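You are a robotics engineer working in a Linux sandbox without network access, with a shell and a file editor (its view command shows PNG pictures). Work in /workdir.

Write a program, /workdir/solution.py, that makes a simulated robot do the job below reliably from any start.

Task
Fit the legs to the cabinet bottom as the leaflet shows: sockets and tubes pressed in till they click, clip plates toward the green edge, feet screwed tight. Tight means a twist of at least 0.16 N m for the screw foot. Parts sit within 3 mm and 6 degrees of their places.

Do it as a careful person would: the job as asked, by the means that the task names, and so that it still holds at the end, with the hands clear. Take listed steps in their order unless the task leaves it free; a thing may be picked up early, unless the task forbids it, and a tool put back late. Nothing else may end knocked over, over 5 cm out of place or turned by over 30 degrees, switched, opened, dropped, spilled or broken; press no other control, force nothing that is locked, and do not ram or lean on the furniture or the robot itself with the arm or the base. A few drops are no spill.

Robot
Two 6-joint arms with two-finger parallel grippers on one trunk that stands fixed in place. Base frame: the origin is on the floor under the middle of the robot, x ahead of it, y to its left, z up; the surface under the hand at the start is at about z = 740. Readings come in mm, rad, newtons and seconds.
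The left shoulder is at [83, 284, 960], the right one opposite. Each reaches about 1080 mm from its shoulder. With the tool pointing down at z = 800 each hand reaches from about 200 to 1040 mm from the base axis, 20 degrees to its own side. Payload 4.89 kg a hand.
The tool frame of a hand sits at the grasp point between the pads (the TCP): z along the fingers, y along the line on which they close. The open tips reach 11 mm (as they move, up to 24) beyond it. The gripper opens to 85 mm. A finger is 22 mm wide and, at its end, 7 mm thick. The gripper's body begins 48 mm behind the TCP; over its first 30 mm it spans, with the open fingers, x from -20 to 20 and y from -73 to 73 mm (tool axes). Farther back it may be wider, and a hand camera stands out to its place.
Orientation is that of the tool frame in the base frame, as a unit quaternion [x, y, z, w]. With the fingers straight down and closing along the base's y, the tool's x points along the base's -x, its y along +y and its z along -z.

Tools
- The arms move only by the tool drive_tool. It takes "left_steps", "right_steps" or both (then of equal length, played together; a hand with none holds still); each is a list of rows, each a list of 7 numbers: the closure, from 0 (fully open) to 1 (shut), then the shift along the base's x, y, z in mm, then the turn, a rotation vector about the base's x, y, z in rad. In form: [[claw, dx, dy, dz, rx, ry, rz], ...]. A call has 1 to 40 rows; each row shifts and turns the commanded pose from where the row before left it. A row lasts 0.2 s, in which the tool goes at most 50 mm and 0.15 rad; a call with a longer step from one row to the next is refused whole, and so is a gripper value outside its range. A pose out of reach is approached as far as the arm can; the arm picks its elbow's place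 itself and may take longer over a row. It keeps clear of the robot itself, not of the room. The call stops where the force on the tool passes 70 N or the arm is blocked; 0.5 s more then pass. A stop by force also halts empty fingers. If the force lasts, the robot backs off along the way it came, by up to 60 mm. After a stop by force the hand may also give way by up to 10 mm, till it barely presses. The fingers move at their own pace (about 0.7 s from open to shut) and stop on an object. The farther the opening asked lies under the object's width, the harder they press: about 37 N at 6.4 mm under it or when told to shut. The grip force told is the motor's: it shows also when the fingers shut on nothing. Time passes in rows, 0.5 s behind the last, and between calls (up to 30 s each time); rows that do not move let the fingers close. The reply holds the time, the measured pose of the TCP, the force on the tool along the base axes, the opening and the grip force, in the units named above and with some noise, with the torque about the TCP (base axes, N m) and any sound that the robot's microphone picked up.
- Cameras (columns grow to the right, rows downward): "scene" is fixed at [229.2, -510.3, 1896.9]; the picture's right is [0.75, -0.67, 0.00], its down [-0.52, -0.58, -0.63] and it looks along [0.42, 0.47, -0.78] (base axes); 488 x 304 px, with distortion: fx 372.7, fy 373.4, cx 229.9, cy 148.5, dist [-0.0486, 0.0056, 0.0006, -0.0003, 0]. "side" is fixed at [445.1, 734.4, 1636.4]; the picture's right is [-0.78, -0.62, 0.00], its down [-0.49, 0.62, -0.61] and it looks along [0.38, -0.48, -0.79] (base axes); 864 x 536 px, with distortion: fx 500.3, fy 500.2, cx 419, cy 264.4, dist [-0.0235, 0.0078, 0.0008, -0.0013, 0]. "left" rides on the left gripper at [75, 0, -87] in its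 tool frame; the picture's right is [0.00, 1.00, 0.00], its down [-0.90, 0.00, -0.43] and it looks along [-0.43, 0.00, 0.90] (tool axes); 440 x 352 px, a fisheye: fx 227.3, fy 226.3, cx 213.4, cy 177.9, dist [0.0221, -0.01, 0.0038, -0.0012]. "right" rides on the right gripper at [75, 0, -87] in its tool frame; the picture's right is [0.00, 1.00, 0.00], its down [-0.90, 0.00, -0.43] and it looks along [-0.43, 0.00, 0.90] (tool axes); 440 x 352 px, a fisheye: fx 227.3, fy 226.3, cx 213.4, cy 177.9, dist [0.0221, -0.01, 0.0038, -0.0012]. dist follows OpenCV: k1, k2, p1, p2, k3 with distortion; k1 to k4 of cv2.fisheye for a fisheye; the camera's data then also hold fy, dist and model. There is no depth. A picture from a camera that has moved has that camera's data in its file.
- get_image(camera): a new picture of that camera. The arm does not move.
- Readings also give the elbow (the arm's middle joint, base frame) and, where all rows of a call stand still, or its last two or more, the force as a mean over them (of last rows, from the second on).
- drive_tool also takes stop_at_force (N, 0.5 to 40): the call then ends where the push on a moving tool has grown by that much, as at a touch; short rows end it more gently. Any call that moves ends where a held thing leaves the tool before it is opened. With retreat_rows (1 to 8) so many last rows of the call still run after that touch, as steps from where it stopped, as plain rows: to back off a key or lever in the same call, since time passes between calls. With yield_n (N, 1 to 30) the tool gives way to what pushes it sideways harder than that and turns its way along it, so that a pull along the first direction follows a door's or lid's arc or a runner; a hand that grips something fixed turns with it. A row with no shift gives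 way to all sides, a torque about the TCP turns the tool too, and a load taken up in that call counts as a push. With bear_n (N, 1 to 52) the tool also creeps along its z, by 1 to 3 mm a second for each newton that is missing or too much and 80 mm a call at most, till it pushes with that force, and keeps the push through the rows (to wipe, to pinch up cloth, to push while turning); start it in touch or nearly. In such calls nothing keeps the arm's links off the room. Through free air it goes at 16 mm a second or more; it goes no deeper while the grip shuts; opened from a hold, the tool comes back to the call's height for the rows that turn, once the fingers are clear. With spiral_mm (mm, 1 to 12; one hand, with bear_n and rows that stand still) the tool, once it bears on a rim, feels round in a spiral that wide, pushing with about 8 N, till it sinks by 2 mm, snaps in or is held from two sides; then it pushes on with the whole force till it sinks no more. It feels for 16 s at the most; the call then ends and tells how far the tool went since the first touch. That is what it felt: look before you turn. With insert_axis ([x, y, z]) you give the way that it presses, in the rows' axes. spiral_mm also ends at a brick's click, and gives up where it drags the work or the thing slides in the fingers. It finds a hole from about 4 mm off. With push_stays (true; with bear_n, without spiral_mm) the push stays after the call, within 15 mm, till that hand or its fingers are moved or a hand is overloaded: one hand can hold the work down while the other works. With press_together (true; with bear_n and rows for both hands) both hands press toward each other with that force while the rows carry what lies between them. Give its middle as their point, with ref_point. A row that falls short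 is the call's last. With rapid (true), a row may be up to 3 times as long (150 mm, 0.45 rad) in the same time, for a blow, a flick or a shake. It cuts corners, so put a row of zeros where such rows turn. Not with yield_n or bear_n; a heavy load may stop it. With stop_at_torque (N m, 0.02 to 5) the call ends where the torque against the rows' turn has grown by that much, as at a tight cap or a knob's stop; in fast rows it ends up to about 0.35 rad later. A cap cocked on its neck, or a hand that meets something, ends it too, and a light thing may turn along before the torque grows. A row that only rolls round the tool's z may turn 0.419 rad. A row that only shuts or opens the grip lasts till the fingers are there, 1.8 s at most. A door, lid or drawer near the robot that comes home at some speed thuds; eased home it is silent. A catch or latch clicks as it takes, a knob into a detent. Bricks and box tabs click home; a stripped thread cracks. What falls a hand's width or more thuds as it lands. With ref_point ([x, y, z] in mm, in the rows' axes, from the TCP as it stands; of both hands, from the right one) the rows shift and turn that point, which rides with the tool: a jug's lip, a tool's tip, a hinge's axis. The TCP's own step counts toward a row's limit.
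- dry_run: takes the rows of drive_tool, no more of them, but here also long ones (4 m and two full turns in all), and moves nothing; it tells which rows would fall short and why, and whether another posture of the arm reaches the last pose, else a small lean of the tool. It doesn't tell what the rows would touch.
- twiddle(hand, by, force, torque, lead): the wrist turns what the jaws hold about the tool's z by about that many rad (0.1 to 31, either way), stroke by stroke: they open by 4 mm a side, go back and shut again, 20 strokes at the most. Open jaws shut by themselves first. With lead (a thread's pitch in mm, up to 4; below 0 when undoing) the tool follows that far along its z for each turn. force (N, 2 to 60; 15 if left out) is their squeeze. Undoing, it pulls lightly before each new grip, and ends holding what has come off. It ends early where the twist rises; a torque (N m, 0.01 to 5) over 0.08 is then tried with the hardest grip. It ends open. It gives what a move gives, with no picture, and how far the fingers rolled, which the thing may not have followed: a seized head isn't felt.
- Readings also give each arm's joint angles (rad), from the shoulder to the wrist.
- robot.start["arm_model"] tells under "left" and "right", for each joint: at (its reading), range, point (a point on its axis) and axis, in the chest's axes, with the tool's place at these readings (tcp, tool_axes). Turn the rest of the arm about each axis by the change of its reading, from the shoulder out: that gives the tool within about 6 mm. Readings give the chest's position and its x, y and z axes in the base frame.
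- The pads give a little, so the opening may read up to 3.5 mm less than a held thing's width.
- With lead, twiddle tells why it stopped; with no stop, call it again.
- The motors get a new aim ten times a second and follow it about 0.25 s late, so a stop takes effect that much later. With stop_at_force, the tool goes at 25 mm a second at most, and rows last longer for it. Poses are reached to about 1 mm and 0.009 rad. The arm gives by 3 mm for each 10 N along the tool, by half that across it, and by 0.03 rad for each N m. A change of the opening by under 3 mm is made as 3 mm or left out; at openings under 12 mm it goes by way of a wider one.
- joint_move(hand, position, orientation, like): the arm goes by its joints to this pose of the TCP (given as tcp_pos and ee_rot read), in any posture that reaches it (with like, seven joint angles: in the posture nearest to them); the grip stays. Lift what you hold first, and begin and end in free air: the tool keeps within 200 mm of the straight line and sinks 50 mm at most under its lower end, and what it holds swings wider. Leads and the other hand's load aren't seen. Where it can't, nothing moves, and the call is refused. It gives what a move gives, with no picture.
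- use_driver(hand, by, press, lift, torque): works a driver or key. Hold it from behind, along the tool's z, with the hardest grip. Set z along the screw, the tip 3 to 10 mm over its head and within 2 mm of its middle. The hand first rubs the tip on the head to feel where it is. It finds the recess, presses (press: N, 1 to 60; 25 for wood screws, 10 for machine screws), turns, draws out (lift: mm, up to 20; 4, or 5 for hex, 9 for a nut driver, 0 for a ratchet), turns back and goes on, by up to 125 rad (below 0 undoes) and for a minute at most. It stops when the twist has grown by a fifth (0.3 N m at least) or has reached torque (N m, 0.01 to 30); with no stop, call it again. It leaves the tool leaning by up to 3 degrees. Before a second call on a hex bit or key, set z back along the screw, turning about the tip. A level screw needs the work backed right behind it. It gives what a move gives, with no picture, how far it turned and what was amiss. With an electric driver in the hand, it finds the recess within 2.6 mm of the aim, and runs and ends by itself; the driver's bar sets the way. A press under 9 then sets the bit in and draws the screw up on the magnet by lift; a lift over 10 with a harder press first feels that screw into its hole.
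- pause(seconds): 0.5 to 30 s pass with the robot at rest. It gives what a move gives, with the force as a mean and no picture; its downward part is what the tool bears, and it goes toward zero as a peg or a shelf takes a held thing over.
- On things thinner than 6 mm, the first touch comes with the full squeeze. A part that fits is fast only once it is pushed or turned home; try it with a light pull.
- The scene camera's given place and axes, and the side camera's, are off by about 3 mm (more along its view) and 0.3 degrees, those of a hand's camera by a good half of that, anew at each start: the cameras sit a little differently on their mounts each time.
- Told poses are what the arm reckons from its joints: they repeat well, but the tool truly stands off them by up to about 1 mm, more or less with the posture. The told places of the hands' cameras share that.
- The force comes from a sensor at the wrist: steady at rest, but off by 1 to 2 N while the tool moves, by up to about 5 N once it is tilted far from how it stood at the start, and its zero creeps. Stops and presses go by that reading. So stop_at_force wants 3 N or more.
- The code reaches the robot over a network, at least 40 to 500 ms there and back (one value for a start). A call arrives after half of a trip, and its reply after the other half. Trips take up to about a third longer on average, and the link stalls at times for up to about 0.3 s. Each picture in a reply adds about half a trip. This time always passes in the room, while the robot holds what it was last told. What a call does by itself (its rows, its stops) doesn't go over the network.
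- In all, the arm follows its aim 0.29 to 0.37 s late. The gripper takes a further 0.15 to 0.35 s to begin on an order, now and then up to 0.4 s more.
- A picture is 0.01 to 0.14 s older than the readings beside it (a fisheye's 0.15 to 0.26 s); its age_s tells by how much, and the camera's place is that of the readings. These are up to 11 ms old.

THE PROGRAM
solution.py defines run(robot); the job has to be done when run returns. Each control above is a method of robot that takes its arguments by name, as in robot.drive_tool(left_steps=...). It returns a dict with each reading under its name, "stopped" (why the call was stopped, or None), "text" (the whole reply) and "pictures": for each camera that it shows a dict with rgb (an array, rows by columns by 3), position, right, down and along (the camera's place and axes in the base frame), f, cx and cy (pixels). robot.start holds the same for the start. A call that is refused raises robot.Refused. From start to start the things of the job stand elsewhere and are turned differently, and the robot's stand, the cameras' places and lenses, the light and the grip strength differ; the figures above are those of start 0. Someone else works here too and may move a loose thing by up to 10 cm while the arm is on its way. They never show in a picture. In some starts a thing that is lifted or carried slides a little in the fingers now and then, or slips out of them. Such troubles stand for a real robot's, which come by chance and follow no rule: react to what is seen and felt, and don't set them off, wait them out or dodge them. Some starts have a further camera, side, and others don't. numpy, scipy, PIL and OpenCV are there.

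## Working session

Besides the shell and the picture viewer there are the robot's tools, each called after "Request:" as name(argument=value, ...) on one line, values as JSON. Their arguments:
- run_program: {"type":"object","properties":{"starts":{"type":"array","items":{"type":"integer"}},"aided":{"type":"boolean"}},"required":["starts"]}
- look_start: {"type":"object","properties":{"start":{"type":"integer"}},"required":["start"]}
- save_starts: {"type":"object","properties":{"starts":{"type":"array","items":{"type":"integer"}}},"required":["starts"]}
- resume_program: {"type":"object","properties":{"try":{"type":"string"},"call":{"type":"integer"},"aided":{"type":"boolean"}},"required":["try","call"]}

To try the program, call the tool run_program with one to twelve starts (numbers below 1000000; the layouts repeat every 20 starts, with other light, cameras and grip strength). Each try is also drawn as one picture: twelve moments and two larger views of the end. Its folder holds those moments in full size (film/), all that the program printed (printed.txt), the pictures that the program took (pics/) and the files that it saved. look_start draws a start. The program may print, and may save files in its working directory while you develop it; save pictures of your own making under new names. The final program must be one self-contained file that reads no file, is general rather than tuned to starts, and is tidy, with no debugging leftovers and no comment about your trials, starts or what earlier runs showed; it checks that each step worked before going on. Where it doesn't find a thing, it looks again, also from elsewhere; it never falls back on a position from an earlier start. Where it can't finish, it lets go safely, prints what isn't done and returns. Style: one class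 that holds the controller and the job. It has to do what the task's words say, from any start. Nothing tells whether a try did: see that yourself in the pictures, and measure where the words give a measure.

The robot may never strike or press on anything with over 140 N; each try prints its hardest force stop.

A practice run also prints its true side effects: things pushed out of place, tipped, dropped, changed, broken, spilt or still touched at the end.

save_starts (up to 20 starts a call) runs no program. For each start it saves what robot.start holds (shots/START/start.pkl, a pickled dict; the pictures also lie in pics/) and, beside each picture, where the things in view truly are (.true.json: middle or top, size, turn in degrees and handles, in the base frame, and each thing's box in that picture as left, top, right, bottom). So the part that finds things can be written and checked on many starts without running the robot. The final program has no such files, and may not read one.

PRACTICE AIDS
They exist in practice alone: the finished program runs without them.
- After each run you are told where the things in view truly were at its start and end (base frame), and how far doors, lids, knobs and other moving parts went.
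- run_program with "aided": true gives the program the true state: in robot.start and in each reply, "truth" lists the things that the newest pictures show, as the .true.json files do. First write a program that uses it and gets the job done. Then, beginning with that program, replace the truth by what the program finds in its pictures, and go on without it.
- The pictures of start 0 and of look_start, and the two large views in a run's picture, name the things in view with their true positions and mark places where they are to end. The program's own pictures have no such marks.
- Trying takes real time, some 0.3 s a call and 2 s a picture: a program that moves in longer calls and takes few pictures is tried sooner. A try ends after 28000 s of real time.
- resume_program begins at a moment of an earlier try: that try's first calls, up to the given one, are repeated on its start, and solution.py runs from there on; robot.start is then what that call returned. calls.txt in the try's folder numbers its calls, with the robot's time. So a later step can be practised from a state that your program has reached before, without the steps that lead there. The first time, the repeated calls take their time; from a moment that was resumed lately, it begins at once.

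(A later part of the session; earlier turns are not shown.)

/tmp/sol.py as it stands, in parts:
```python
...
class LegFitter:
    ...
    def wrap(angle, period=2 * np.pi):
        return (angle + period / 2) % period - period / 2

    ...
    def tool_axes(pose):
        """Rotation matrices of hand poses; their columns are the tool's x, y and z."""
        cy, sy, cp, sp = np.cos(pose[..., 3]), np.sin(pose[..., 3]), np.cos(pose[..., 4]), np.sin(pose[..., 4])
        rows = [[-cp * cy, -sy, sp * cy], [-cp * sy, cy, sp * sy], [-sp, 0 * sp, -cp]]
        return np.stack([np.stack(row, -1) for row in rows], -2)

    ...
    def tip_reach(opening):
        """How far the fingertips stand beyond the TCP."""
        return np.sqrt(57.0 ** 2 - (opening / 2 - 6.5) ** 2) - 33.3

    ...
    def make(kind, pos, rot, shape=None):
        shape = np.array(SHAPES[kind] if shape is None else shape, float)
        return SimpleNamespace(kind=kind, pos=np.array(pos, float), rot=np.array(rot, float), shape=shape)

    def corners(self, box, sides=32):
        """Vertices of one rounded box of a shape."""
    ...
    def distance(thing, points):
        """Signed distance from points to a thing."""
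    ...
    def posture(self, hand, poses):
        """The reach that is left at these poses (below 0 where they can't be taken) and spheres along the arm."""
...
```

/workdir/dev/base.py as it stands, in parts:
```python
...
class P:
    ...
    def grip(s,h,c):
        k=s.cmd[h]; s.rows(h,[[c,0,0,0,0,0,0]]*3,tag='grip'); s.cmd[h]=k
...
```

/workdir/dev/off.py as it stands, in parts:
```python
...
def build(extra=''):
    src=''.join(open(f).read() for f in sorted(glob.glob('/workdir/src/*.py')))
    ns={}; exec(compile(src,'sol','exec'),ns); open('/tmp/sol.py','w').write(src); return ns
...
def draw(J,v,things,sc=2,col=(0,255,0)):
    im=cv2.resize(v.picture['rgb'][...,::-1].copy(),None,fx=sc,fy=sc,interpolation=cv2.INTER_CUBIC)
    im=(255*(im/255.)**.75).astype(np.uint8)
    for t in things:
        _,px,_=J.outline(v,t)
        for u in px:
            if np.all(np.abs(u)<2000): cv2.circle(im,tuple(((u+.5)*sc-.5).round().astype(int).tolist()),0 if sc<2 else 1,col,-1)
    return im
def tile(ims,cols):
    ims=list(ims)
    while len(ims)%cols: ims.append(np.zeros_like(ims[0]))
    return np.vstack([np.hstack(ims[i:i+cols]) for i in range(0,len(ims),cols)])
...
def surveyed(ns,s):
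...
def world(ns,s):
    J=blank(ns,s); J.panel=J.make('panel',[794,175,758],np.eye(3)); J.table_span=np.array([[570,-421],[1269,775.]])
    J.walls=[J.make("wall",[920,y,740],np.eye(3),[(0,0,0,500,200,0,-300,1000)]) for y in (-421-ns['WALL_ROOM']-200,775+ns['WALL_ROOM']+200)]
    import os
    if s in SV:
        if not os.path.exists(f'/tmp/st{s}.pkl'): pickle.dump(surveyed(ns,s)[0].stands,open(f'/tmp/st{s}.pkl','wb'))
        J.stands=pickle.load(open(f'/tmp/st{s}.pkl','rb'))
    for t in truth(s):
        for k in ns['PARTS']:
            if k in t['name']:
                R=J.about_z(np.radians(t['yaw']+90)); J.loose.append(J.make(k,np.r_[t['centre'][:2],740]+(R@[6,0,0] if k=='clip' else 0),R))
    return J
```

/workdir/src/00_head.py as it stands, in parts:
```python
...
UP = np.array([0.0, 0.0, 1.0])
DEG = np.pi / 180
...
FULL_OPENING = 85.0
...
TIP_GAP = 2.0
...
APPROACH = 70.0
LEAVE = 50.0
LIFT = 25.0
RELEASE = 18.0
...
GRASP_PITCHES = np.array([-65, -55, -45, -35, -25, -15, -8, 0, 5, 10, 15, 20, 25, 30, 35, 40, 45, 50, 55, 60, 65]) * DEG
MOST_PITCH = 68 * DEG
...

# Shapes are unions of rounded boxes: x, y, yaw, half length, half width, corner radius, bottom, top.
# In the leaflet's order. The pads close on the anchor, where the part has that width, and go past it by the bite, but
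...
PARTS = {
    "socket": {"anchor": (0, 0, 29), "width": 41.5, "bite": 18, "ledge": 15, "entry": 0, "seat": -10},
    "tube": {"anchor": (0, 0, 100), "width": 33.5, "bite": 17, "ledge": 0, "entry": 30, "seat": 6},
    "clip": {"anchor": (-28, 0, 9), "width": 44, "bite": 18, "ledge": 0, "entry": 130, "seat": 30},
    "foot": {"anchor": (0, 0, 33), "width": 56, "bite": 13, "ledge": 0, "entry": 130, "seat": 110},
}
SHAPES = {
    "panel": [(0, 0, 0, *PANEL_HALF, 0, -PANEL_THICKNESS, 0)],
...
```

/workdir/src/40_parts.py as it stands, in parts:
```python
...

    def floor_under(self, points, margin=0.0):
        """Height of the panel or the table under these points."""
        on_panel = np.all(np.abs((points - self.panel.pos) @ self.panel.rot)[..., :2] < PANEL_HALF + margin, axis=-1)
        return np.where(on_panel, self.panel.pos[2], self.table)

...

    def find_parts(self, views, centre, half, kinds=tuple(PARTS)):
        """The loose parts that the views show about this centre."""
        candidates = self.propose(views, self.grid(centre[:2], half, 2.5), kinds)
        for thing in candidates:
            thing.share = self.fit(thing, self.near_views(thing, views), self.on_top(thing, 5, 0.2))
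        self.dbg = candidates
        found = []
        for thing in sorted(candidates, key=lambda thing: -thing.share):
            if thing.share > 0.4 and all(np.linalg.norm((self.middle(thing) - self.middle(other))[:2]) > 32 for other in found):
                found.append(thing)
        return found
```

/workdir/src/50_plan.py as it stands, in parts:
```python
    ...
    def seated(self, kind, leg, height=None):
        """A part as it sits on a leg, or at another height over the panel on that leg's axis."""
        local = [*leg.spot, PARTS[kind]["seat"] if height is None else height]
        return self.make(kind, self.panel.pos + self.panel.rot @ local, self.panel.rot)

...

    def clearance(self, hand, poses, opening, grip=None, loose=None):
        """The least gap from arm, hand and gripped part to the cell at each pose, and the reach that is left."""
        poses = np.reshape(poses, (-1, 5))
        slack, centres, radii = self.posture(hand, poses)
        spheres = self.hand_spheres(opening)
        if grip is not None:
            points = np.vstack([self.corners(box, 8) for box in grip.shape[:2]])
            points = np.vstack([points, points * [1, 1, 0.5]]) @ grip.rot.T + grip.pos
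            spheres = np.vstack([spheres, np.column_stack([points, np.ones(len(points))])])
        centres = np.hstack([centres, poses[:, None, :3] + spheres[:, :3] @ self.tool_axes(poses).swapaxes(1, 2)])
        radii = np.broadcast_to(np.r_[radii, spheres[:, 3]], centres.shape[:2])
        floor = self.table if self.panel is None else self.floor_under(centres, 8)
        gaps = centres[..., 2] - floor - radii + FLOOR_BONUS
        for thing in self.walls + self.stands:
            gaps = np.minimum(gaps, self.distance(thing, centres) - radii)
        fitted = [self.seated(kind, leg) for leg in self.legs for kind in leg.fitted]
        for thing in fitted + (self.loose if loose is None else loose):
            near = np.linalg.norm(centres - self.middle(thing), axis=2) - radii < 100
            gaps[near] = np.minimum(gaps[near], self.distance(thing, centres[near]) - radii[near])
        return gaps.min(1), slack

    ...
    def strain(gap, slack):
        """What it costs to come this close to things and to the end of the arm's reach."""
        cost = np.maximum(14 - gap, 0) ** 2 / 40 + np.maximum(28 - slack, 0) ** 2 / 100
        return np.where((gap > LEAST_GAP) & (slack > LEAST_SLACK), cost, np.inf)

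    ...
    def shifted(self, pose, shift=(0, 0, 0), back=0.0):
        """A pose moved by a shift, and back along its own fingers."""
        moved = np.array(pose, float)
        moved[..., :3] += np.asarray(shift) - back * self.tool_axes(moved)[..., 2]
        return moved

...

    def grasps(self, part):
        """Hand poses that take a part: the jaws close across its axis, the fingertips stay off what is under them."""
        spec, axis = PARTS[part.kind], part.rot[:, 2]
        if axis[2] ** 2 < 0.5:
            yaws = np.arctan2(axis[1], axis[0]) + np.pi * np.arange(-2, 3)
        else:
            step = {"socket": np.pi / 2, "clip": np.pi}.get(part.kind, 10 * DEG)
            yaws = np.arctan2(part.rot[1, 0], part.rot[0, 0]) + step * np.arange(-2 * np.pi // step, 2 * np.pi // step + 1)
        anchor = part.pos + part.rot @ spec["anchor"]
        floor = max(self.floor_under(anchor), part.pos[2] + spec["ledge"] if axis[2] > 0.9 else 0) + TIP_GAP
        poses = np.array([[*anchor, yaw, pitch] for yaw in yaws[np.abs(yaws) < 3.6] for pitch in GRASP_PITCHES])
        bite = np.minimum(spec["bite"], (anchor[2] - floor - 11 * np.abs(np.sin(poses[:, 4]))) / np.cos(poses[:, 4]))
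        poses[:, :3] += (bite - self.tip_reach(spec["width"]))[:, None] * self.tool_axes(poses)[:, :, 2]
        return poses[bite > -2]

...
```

View /tmp/m.png

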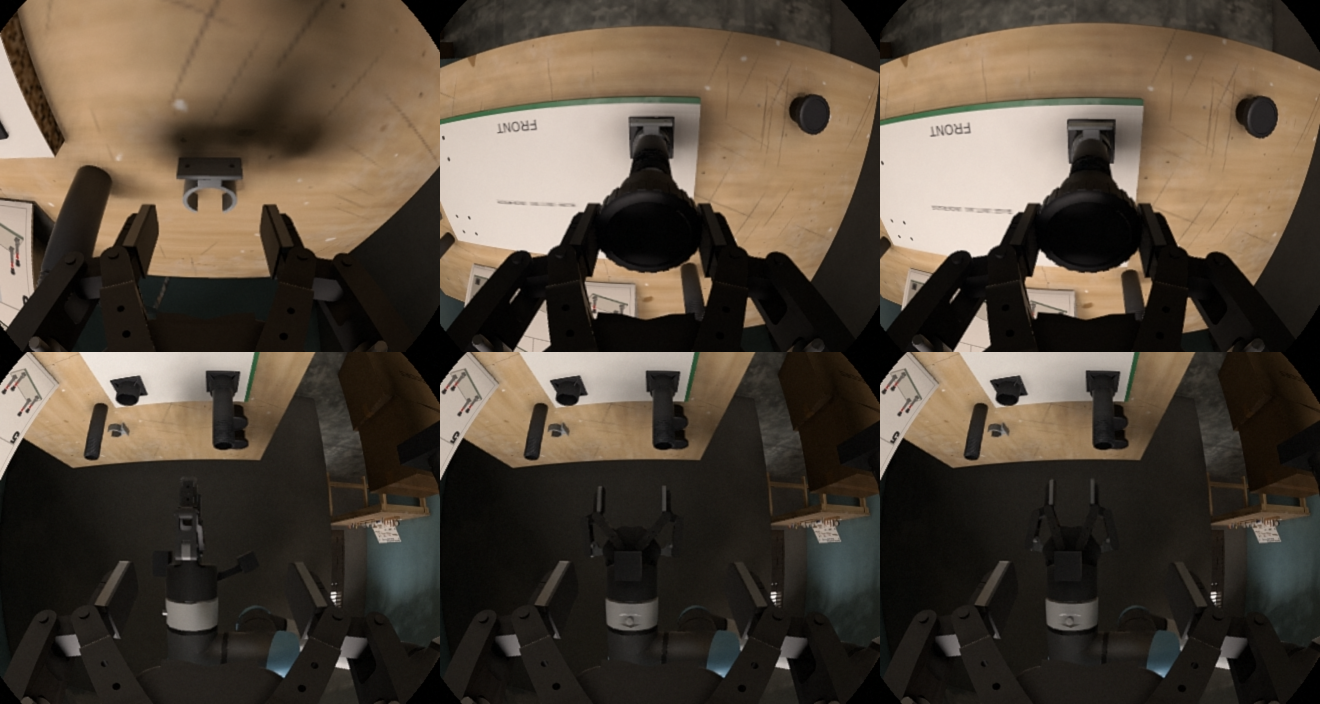

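```bash
cd /workdir; python3 - <<'E'
import re
p='src/00_head.py'; s=open(p).read()
a=s.index('# Shapes are unions'); b=s.index('SHAPES = {')
s=s[:a]+'''# The parts in the leaflet's order. Over the panel's top, each first meets its leg at the entry and ends at the seat.
ENTRY = {"socket": 0.0, "tube": 30.0, "clip": 130.0, "foot": 130.0}
SEAT = {"socket": -10.0, "tube": 6.0, "clip": 30.0, "foot": 110.0}

# The pads close on the anchor, where the part has that width, and go past it by the bite, but not under the ledge.
# The hand stands at this yaw to the part or whole steps from it. The pinch through the ring only moves a clip about.
GRIPS = {
    "socket": SimpleNamespace(anchor=(0, 0, 29), width=41.5, bite=18, ledge=15, yaw=0, step=90 * DEG),
    "tube": SimpleNamespace(anchor=(0, 0, 100), width=33.5, bite=17, ledge=0, yaw=0, step=10 * DEG),
    "clip": SimpleNamespace(anchor=(-28, 0, 9), width=44, bite=18, ledge=0, yaw=0, step=180 * DEG),
    "foot": SimpleNamespace(anchor=(0, 0, 33), width=56, bite=13, ledge=0, yaw=0, step=10 * DEG),
}
RING_PINCH = SimpleNamespace(anchor=(-21, 0, 15), width=18, bite=5, ledge=0, yaw=90 * DEG, step=180 * DEG)

# Shapes are unions of rounded boxes: x, y, yaw, half length, half width, corner radius, bottom, top.
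'''+s[b:]
open(p,'w').write(s)
p='src/40_parts.py'; s=open(p).read()
s=s.replace('kinds=tuple(PARTS)','kinds=tuple(SEAT)'); open(p,'w').write(s)
p='src/50_plan.py'; s=open(p).read()
s=s.replace('PARTS[kind]["seat"]','SEAT[kind]')
a=s.index('    def grasps(')
s=s[:a]+'''    def grasps(self, part, grip):
        """Hand poses that take a part: the jaws close across its axis, the fingertips stay off what is under them."""
        axis = part.rot[:, 2]
        lying = axis[2] ** 2 < 0.5
        way, step = (axis, np.pi) if lying else (part.rot[:, 0], grip.step)
        yaws = self.wrap(np.arctan2(way[1], way[0]) + grip.yaw, step) + step * np.arange(-20, 21)
        anchor = part.pos + part.rot @ grip.anchor
        floor = max(self.floor_under(anchor), 0 if lying else part.pos[2] + grip.ledge) + TIP_GAP
        poses = np.array([[*anchor, yaw, pitch] for yaw in yaws[np.abs(yaws) < 3.6] for pitch in GRASP_PITCHES])
        bite = np.minimum(grip.bite, (anchor[2] - floor - 11 * np.abs(np.sin(poses[:, 4]))) / np.cos(poses[:, 4]))
        poses[:, :3] += (bite - self.tip_reach(grip.width))[:, None] * self.tool_axes(poses)[:, :, 2]
        return poses[bite > -2]

    def in_hand(self, part, tcp, tool):
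        return self.make(part.kind, (part.pos - tcp) @ tool, tool.T @ part.rot)

    def in_room(self, held, tcp, tool):
        return self.make(held.kind, tcp + tool @ held.pos, tool @ held.rot)

    def holds_at(self, held, target):
        """Hand poses that stand the held part upright at a target, in each turn that is as good as the target's."""
        pitch = np.arctan2(-held.rot[0, 2], -held.rot[2, 2])
        level = self.tool_axes(np.array([0, 0, 0, 0, pitch])) @ held.rot
        step = 2 * np.pi if held.kind == "clip" else GRIPS[held.kind].step
        yaw = np.arctan2(target.rot[1, 0], target.rot[0, 0]) - np.arctan2(level[1, 0], level[0, 0])
        yaws = self.wrap(yaw, step) + step * np.arange(-20, 21)
        poses = np.array([[*target.pos, yaw, pitch] for yaw in yaws[np.abs(yaws) < 3.6]])
        poses[:, :3] -= self.tool_axes(poses) @ held.pos
        return poses

    def best_hold(self, hand, held, width, target, rise, loose=None):
        """The cost and the hand pose of the best way to lower the held part by that much onto a target."""
        poses = self.holds_at(held, target)
        if abs(poses[0, 4]) > MOST_PITCH:
            return np.inf, poses[0]
        samples = [self.shifted(poses, share * rise * UP) for share in (0, 0.25, 0.5, 0.75, 1)]
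        gap, slack = self.clearance(hand, samples, width, None, loose)
        cost = self.strain(gap.reshape(5, -1).min(0), slack.reshape(5, -1).min(0))
        gap, slack = self.clearance(hand, [poses, self.shifted(poses, back=LEAVE)], width + RELEASE, None, loose)
        cost += 0.3 * self.strain(gap.reshape(2, -1).min(0), slack.reshape(2, -1).min(0))
        heading = np.arctan2(*(target.pos - self.arms[hand].base)[1::-1]) / 2
        cost += (poses[:, 3] - heading) ** 2 + (poses[0, 4] / 0.35) ** 2
        return cost.min(), poses[cost.argmin()]

    def best_grasp(self, hand, part, grip, target, rise):
        """The cheapest plan to take a part so that it can be lowered onto a target; its cost is endless if none."""
        poses = self.grasps(part, grip)
        others = [thing for thing in self.loose if thing is not part]
        ways = []
        for spare, penalty in ((26, 0.0), (13, 1.0)):
            opening = min(grip.width + spare, FULL_OPENING)
            samples = [self.shifted(poses, back=back) for back in np.linspace(0, APPROACH, 5)]
            gap, slack = self.clearance(hand, samples, opening, None, others)
            own = self.clearance(hand, samples, opening, None, [part])[0]
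            gap = np.where(own > 1.5, gap, -1).reshape(5, -1).min(0)
            lifted = self.clearance(hand, self.shifted(poses, LIFT * UP), grip.width, None, others)
            cost = self.strain(np.minimum(gap, lifted[0]), np.minimum(slack.reshape(5, -1).min(0), lifted[1]))
            cost += penalty + 0.4 * poses[:, 3] ** 2 + (poses[:, 4] / 0.5) ** 2 + (poses[:, 4] < 0)
            ways += [(c, pose, opening) for c, pose in zip(cost, poses) if np.isfinite(c)]
        plan, holds = SimpleNamespace(hand=hand, part=part, grip=grip, cost=np.inf, pose=None, opening=None), {}
        for cost, pose, opening in sorted(ways, key=lambda way: way[0]):
            if cost >= plan.cost:
                break
            held = self.in_hand(part, pose[:3], self.tool_axes(pose))
            key = tuple(np.round(np.r_[held.rot[:, 2], held.rot[:, 0] * (part.kind == "clip")], 2))
            if key not in holds:
                holds[key] = self.best_hold(hand, held, grip.width, target, rise, others)[0]
            if cost + holds[key] < plan.cost:
                plan.cost, plan.pose, plan.opening = cost + holds[key], pose, opening
        return plan
'''
s=s.replace('def clearance(self, hand, poses, opening, grip=None, loose=None):','def clearance(self, hand, poses, opening, held=None, loose=None):').replace('gripped part to the cell','held part to the cell')
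s=s.replace('''        if grip is not None:
            points = np.vstack([self.corners(box, 8) for box in grip.shape[:2]])
            points = np.vstack([points, points * [1, 1, 0.5]]) @ grip.rot.T + grip.pos''','''        if held is not None:
            points = np.vstack([self.corners(box, 8) for box in held.shape])
            points = np.vstack([points, points * [1, 1, 0.5]]) @ held.rot.T + held.pos''')
open(p,'w').write(s)
p='dev/off.py'; s=open(p).read(); s=s.replace("ns['PARTS']","ns['SEAT']"); open(p,'w').write(s)
E
cat > /tmp/q.py <<'E'
import sys; sys.path.insert(0,'dev')
from off import *
ns=build(); G=ns['GRIPS']
for s in range(20):
    J=world(ns,s); J.loose=[p for p in J.loose if p.kind in('clip','foot')]
    for leg in J.legs: leg.fitted=['socket','tube']
    p=[p for p in J.loose if p.kind=='clip' and p.pos[1]<175][0]; leg=J.legs[3]; tg=J.seated('clip',leg)
    mid=J.make('clip',J.panel.pos,np.eye(3))
    o=[]
    for h,g,t,r in (('right',G['clip'],tg,118),('right',G['clip'],mid,25),('right',ns['RING_PINCH'],mid,25),('left',G['clip'],tg,118),('left',G['clip'],mid,25),('left',ns['RING_PINCH'],mid,25)):
        c=J.best_grasp(h,p,g,t,r); o.append('--' if c.pose is None else '%.0f:%.0f/%.0f'%(c.cost,*np.degrees(c.pose[3:])))
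    print(s,p.pos[:2].round(),round(np.degrees(np.arctan2(p.rot[1,0],p.rot[0,0]))),*('%-12s'%x for x in o))
E
python3 /tmp/q.py
```

```text
0 [ 870. -143.] 11 1:11/15      1:11/10      9:101/5      2:11/25      2:11/25      6:-79/25    
1 [ 882. -154.] 37 --           5:37/5       --           --           --           6:-53/25    
2 [ 864. -198.] 53 --           --           --           --           --           8:-37/25    
3 [983. -56.] 40 --           --           --           --           --           --          
4 [ 910. -196.] 53 --           --           --           --           --           --          
5 [ 832. -198.] 3 1:3/15       1:3/10       --           2:3/25       2:3/25       7:-87/25    
6 [ 828. -120.] 18 1:18/15      1:18/10      4:108/10     1:18/15      0:18/10      3:-72/10    
7 [ 801. -220.] 29 --           --           --           --           --           4:-61/20    
8 [ 932. -211.] 30 --           --           --           --           --           --          
9 [ 858. -188.] 30 --           --           --           --           --           6:-60/25    
10 [ 938. -194.] 7 --           --           --           --           --           --          
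11 [ 911. -186.] 36 --           --           --           --           --           --          
12 [ 895. -140.] 57 --           --           9:-33/-8     --           --           6:-33/25    
13 [ 853. -135.] 20 1:20/15      1:20/10      9:110/5      2:20/25      2:20/25      4:-70/15    
14 [ 930. -132.] 28 3:28/15      1:28/10      11:118/5     --           --           --          
15 [ 905. -183.] 43 --           --           --           --           --           13:-47/30   
16 [ 912. -176.] 26 --           --           --           --           --           --          
17 [ 893. -139.] 22 1:22/15      1:22/10      10:112/5     --           --           6:-68/25    
18 [ 865. -145.] 1 1:1/15       1:1/10       9:91/5       2:1/20       2:1/20       --          
19 [ 816. -180.] -8 1:-8/15      1:-8/10      9:82/5       1:-8/15      1:-8/15      5:-98/20    
```

```bash
cd /workdir; cat > /tmp/q.py <<'E'
import sys; sys.path.insert(0,'dev')
from off import *
ns=build(); G=ns['GRIPS']
for s in (1,2,3,4,7,8,9,10,11,12,15,16):
    J=world(ns,s); J.loose=[p for p in J.loose if p.kind in('clip','foot')]
    for leg in J.legs: leg.fitted=['socket','tube']
    p=[p for p in J.loose if p.kind=='clip' and p.pos[1]<175][0]; leg=J.legs[3]; tg=J.seated('clip',leg)
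    o=[]; oth=[q for q in J.loose if q is not p]
    for h in ('right','left'):
      for g in (G['clip'],ns['RING_PINCH']):
        P=J.grasps(p,g); sm=[J.shifted(P,back=b) for b in (0,17,35,52,70)]+[J.shifted(P,[0,0,25])]
        a,sl=J.clearance(h,sm,g.width+13,None,oth); own=J.clearance(h,sm[:5],g.width+13,None,[p])[0].reshape(5,-1).min(0)
        ok=(a.reshape(6,-1).min(0)>2.5)&(sl.reshape(6,-1).min(0)>6)&(own>1.5)
        d={}
        for q in P[ok]: d.setdefault(round(np.degrees(q[3])),[]).append(round(np.degrees(q[4])))
        o.append(h[0]+str(g.width)+' '+' '.join(f'{y}:{min(v)}..{max(v)}' for y,v in d.items()))
    print(s,p.pos[:2].round(),' | '.join(o))
    if s in (3,8):
        P=J.grasps(p,G['clip']); P=P[(abs(P[:,3])<1.5)&(P[:,4]>-.2)&(P[:,4]<.9)]
        sl,c,r=J.posture('right',P); 
        for q,a,b in zip(P,sl,c): print('   ',np.degrees(q[3:]).round(),a.round(),(b[:,1]-r).round(), J.clearance('right',q,57,None,oth)[0].round())
E
python3 /tmp/q.py
```

```text
1 [ 882. -154.] r44 -143:0..10 37:-8..5 | r18 -53:0..35 127:-35..0 | l44  | l18 -53:20..25 127:-25..-25
2 [ 864. -198.] r44 -127:10..20 53:-15..-15 | r18 -37:10..35 143:-35..-15 | l44  | l18 -37:25..25
3 [983. -56.] r44  | r18  | l44  | l18 
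    [40. -8.] -76.0 [-105. -125. -189. -259. -266. -287. -309. -336. -369.] [-1.]
    [40.  0.] -40.0 [-128. -147. -210. -281. -286. -304. -325. -349. -380.] [-4.]
    [40.  5.] -18.0 [-143. -160. -224. -295. -298. -315. -334. -358. -387.] [-3.]
    [40. 10.] 2.0 [-157. -173. -237. -308. -310. -326. -344. -366. -394.] [-3.]
    [40. 15.] 22.0 [-171. -186. -250. -322. -322. -337. -353. -374. -401.] [-3.]
    [40. 20.] 41.0 [-185. -198. -263. -335. -334. -347. -362. -382. -407.] [-3.]
    [40. 25.] 59.0 [-199. -211. -275. -347. -345. -357. -371. -389. -413.] [-3.]
    [40. 30.] 74.0 [-212. -222. -287. -359. -355. -366. -379. -396. -418.] [-3.]
    [40. 35.] 88.0 [-225. -233. -298. -370. -365. -375. -387. -402. -424.] [-3.]
    [40. 40.] 100.0 [-237. -244. -309. -381. -375. -383. -394. -408. -428.] [-3.]
    [40. 45.] 109.0 [-248. -254. -319. -391. -384. -391. -400. -414. -433.] [-3.]
4 [ 910. -196.] r44 -127:10..10 | r18 -37:10..35 143:-35..-15 | l44  | l18 
7 [ 801. -220.] r44 -151:25..25 29:-25..-25 | r18 -61:5..35 119:-35..-8 | l44  | l18 -61:15..30 119:-25..-15
8 [ 932. -211.] r44  | r18 -60:10..35 120:-35..-15 | l44  | l18 
    [30. -8.] 20.0 [-261. -266. -331. -404. -396. -403. -412. -425. -444.] [-5.]
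    [30.  0.] 56.0 [-279. -282. -348. -420. -411. -416. -424. -435. -452.] [-13.]
    [30.  5.] 78.0 [-290. -292. -358. -430. -420. -425. -431. -441. -457.] [-18.]
    [30. 10.] 99.0 [-301. -302. -368. -440. -429. -433. -438. -447. -462.] [-23.]
    [30. 15.] 119.0 [-313. -312. -378. -450. -438. -440. -445. -453. -467.] [-28.]
    [30. 20.] 138.0 [-323. -322. -387. -460. -447. -448. -452. -459. -472.] [-33.]
    [30. 25.] 156.0 [-334. -331. -397. -469. -455. -456. -458. -465. -477.] [-38.]
    [30. 30.] 172.0 [-344. -340. -406. -478. -464. -463. -465. -471. -482.] [-42.]
    [30. 35.] 186.0 [-354. -349. -414. -487. -472. -470. -471. -476. -487.] [-48.]
    [30. 40.] 198.0 [-364. -357. -423. -495. -479. -477. -478. -482. -492.] [-56.]
    [30. 45.] 207.0 [-373. -365. -431. -503. -486. -484. -484. -488. -497.] [-64.]
9 [ 858. -188.] r44 -150:10..15 30:-15..-8 | r18 -60:5..35 120:-35..-8 | l44  | l18 -60:20..30 120:-25..-25
10 [ 938. -194.] r44  | r18 -83:5..20 97:-15..-8 | l44  | l18 
11 [ 911. -186.] r44 -144:10..10 36:-8..-8 | r18 -54:5..35 126:-35..-8 | l44  | l18 
12 [ 895. -140.] r44 -123:0..10 57:-8..0 | r18 -33:-8..35 147:-35..10 | l44  | l18 -33:25..25
15 [ 905. -183.] r44 -137:5..10 43:-8..-8 | r18 -47:5..35 133:-35..-8 | l44  | l18 -47:30..30
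16 [ 912. -176.] r44 -154:5..5 26:-8..-8 | r18 -64:0..35 116:-35..0 | l44  | l18 
```

```bash
cd /workdir; cat > /tmp/q3.py <<'E'
import sys; sys.path.insert(0,'dev')
from off import *
ns=build(); G=ns['GRIPS']
J=world(ns,3); J.loose=[p for p in J.loose if p.kind in('clip','foot')]
p=[p for p in J.loose if p.kind=='clip' and p.pos[1]<175][0]
st=J.stands[0]; print(st.pos,st.rot.round(2),st.shape, J.distance(st,p.pos))
P=J.grasps(p,G['clip']); P=P[(abs(P[:,3])<1.5)&(P[:,4]>.2)&(P[:,4]<.9)]
print(J.clearance('right',P,57,None,[])[0].round())
for leg in J.legs: leg.fitted=['socket','tube']
print(J.clearance('right',P,57,None,[])[0].round())
J.stands=[]; print(J.clearance('right',P,57,None,[])[0].round())
J,V=surveyed(ns,3)
cv2.imwrite('/tmp/m.png',tile([draw(J,V[i],J.stands,1) for i in (5,7,8,9)]+[cv2.resize(cv2.imread('shots/3/pics/000_scene.png')[40:216,150:370],(440,352))],3))
E
python3 /tmp/q3.py
```

```text
[995.56232134 269.71340486 741.68334104] [[ 0.89 -0.09  0.45]
 [ 0.08  1.    0.04]
 [-0.45  0.    0.89]] [[100.          -7.65442462   0.         106.         216.69060608
    0.         -20.         310.        ]] 103.8289157108127
[-3. -3. -3. -3. -3. -3. -3.]
[-3. -3. -3. -3. -3. -3. -3.]
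[-3. -3. -3. -3. -3. -3. -3.]
```

View /tmp/m.png

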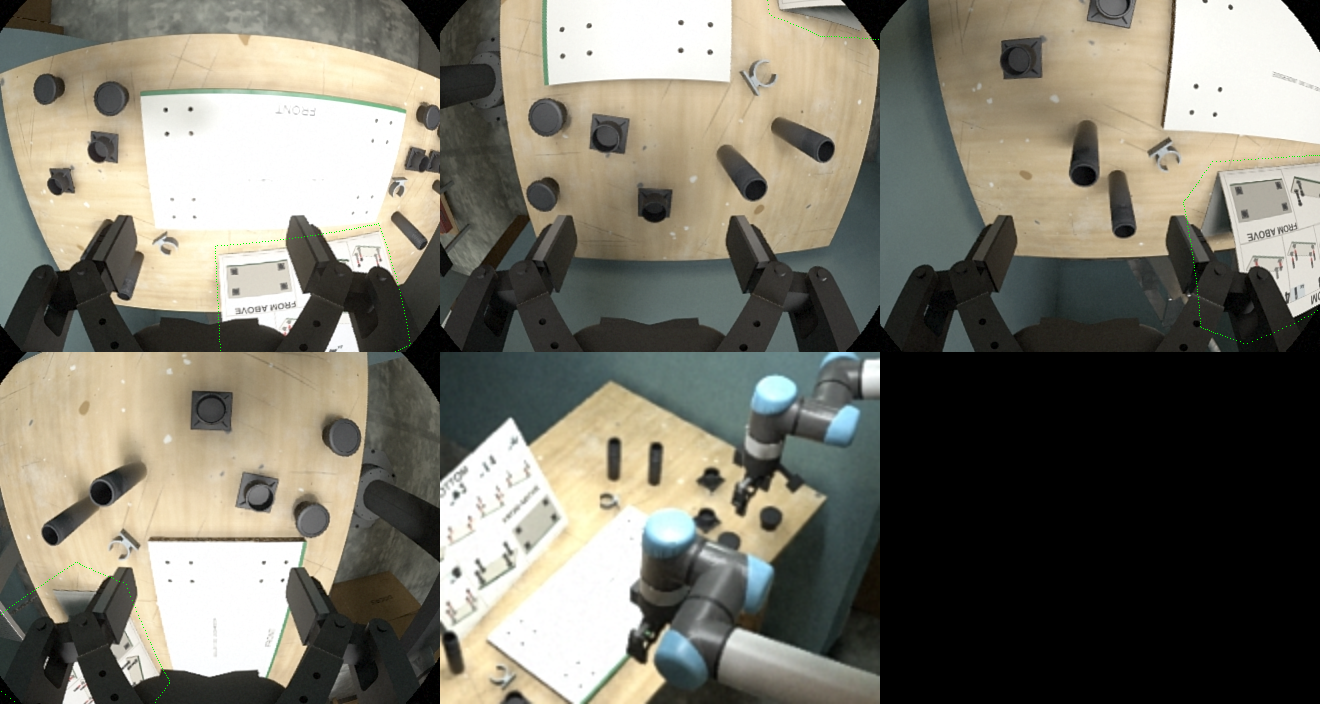

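```bash
cd /workdir; python3 - <<'E'
p='src/50_plan.py'; s=open(p).read()
s=s.replace('''        floor = self.table if self.panel is None else self.floor_under(centres, 8)
        gaps = centres[..., 2] - floor - radii + FLOOR_BONUS
''','''        gaps = centres[..., 2] - self.table - radii + FLOOR_BONUS
        if self.panel is not None:
            above = centres[..., 2] - radii > self.panel.pos[2]
            gaps = np.minimum(gaps, self.distance(self.panel, centres) - radii + FLOOR_BONUS * above)
''')
open(p,'w').write(s)
p='src/40_parts.py'; s=open(p).read()
s=s.replace('def floor_under(self, points, margin=0.0):','def floor_under(self, points):').replace('< PANEL_HALF + margin,','< PANEL_HALF,')
open(p,'w').write(s)
E
sed -i 's/if s in (3,8):/if s in (3,):/' /tmp/q.py; python3 /tmp/q.py | sed -n '3,14p'
```

```text
3 [983. -56.] r44  | r18  | l44  | l18 
    [40. -8.] -76.0 [-105. -125. -189. -259. -266. -287. -309. -336. -369.] [4.]
    [40.  0.] -40.0 [-128. -147. -210. -281. -286. -304. -325. -349. -380.] [3.]
    [40.  5.] -18.0 [-143. -160. -224. -295. -298. -315. -334. -358. -387.] [2.]
    [40. 10.] 2.0 [-157. -173. -237. -308. -310. -326. -344. -366. -394.] [1.]
    [40. 15.] 22.0 [-171. -186. -250. -322. -322. -337. -353. -374. -401.] [1.]
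    [40. 20.] 41.0 [-185. -198. -263. -335. -334. -347. -362. -382. -407.] [-0.]
    [40. 25.] 59.0 [-199. -211. -275. -347. -345. -357. -371. -389. -413.] [-1.]
    [40. 30.] 74.0 [-212. -222. -287. -359. -355. -366. -379. -396. -418.] [-2.]
    [40. 35.] 88.0 [-225. -233. -298. -370. -365. -375. -387. -402. -424.] [-3.]
    [40. 40.] 100.0 [-237. -244. -309. -381. -375. -383. -394. -408. -428.] [-4.]
    [40. 45.] 109.0 [-248. -254. -319. -391. -384. -391. -400. -414. -433.] [-5.]
```

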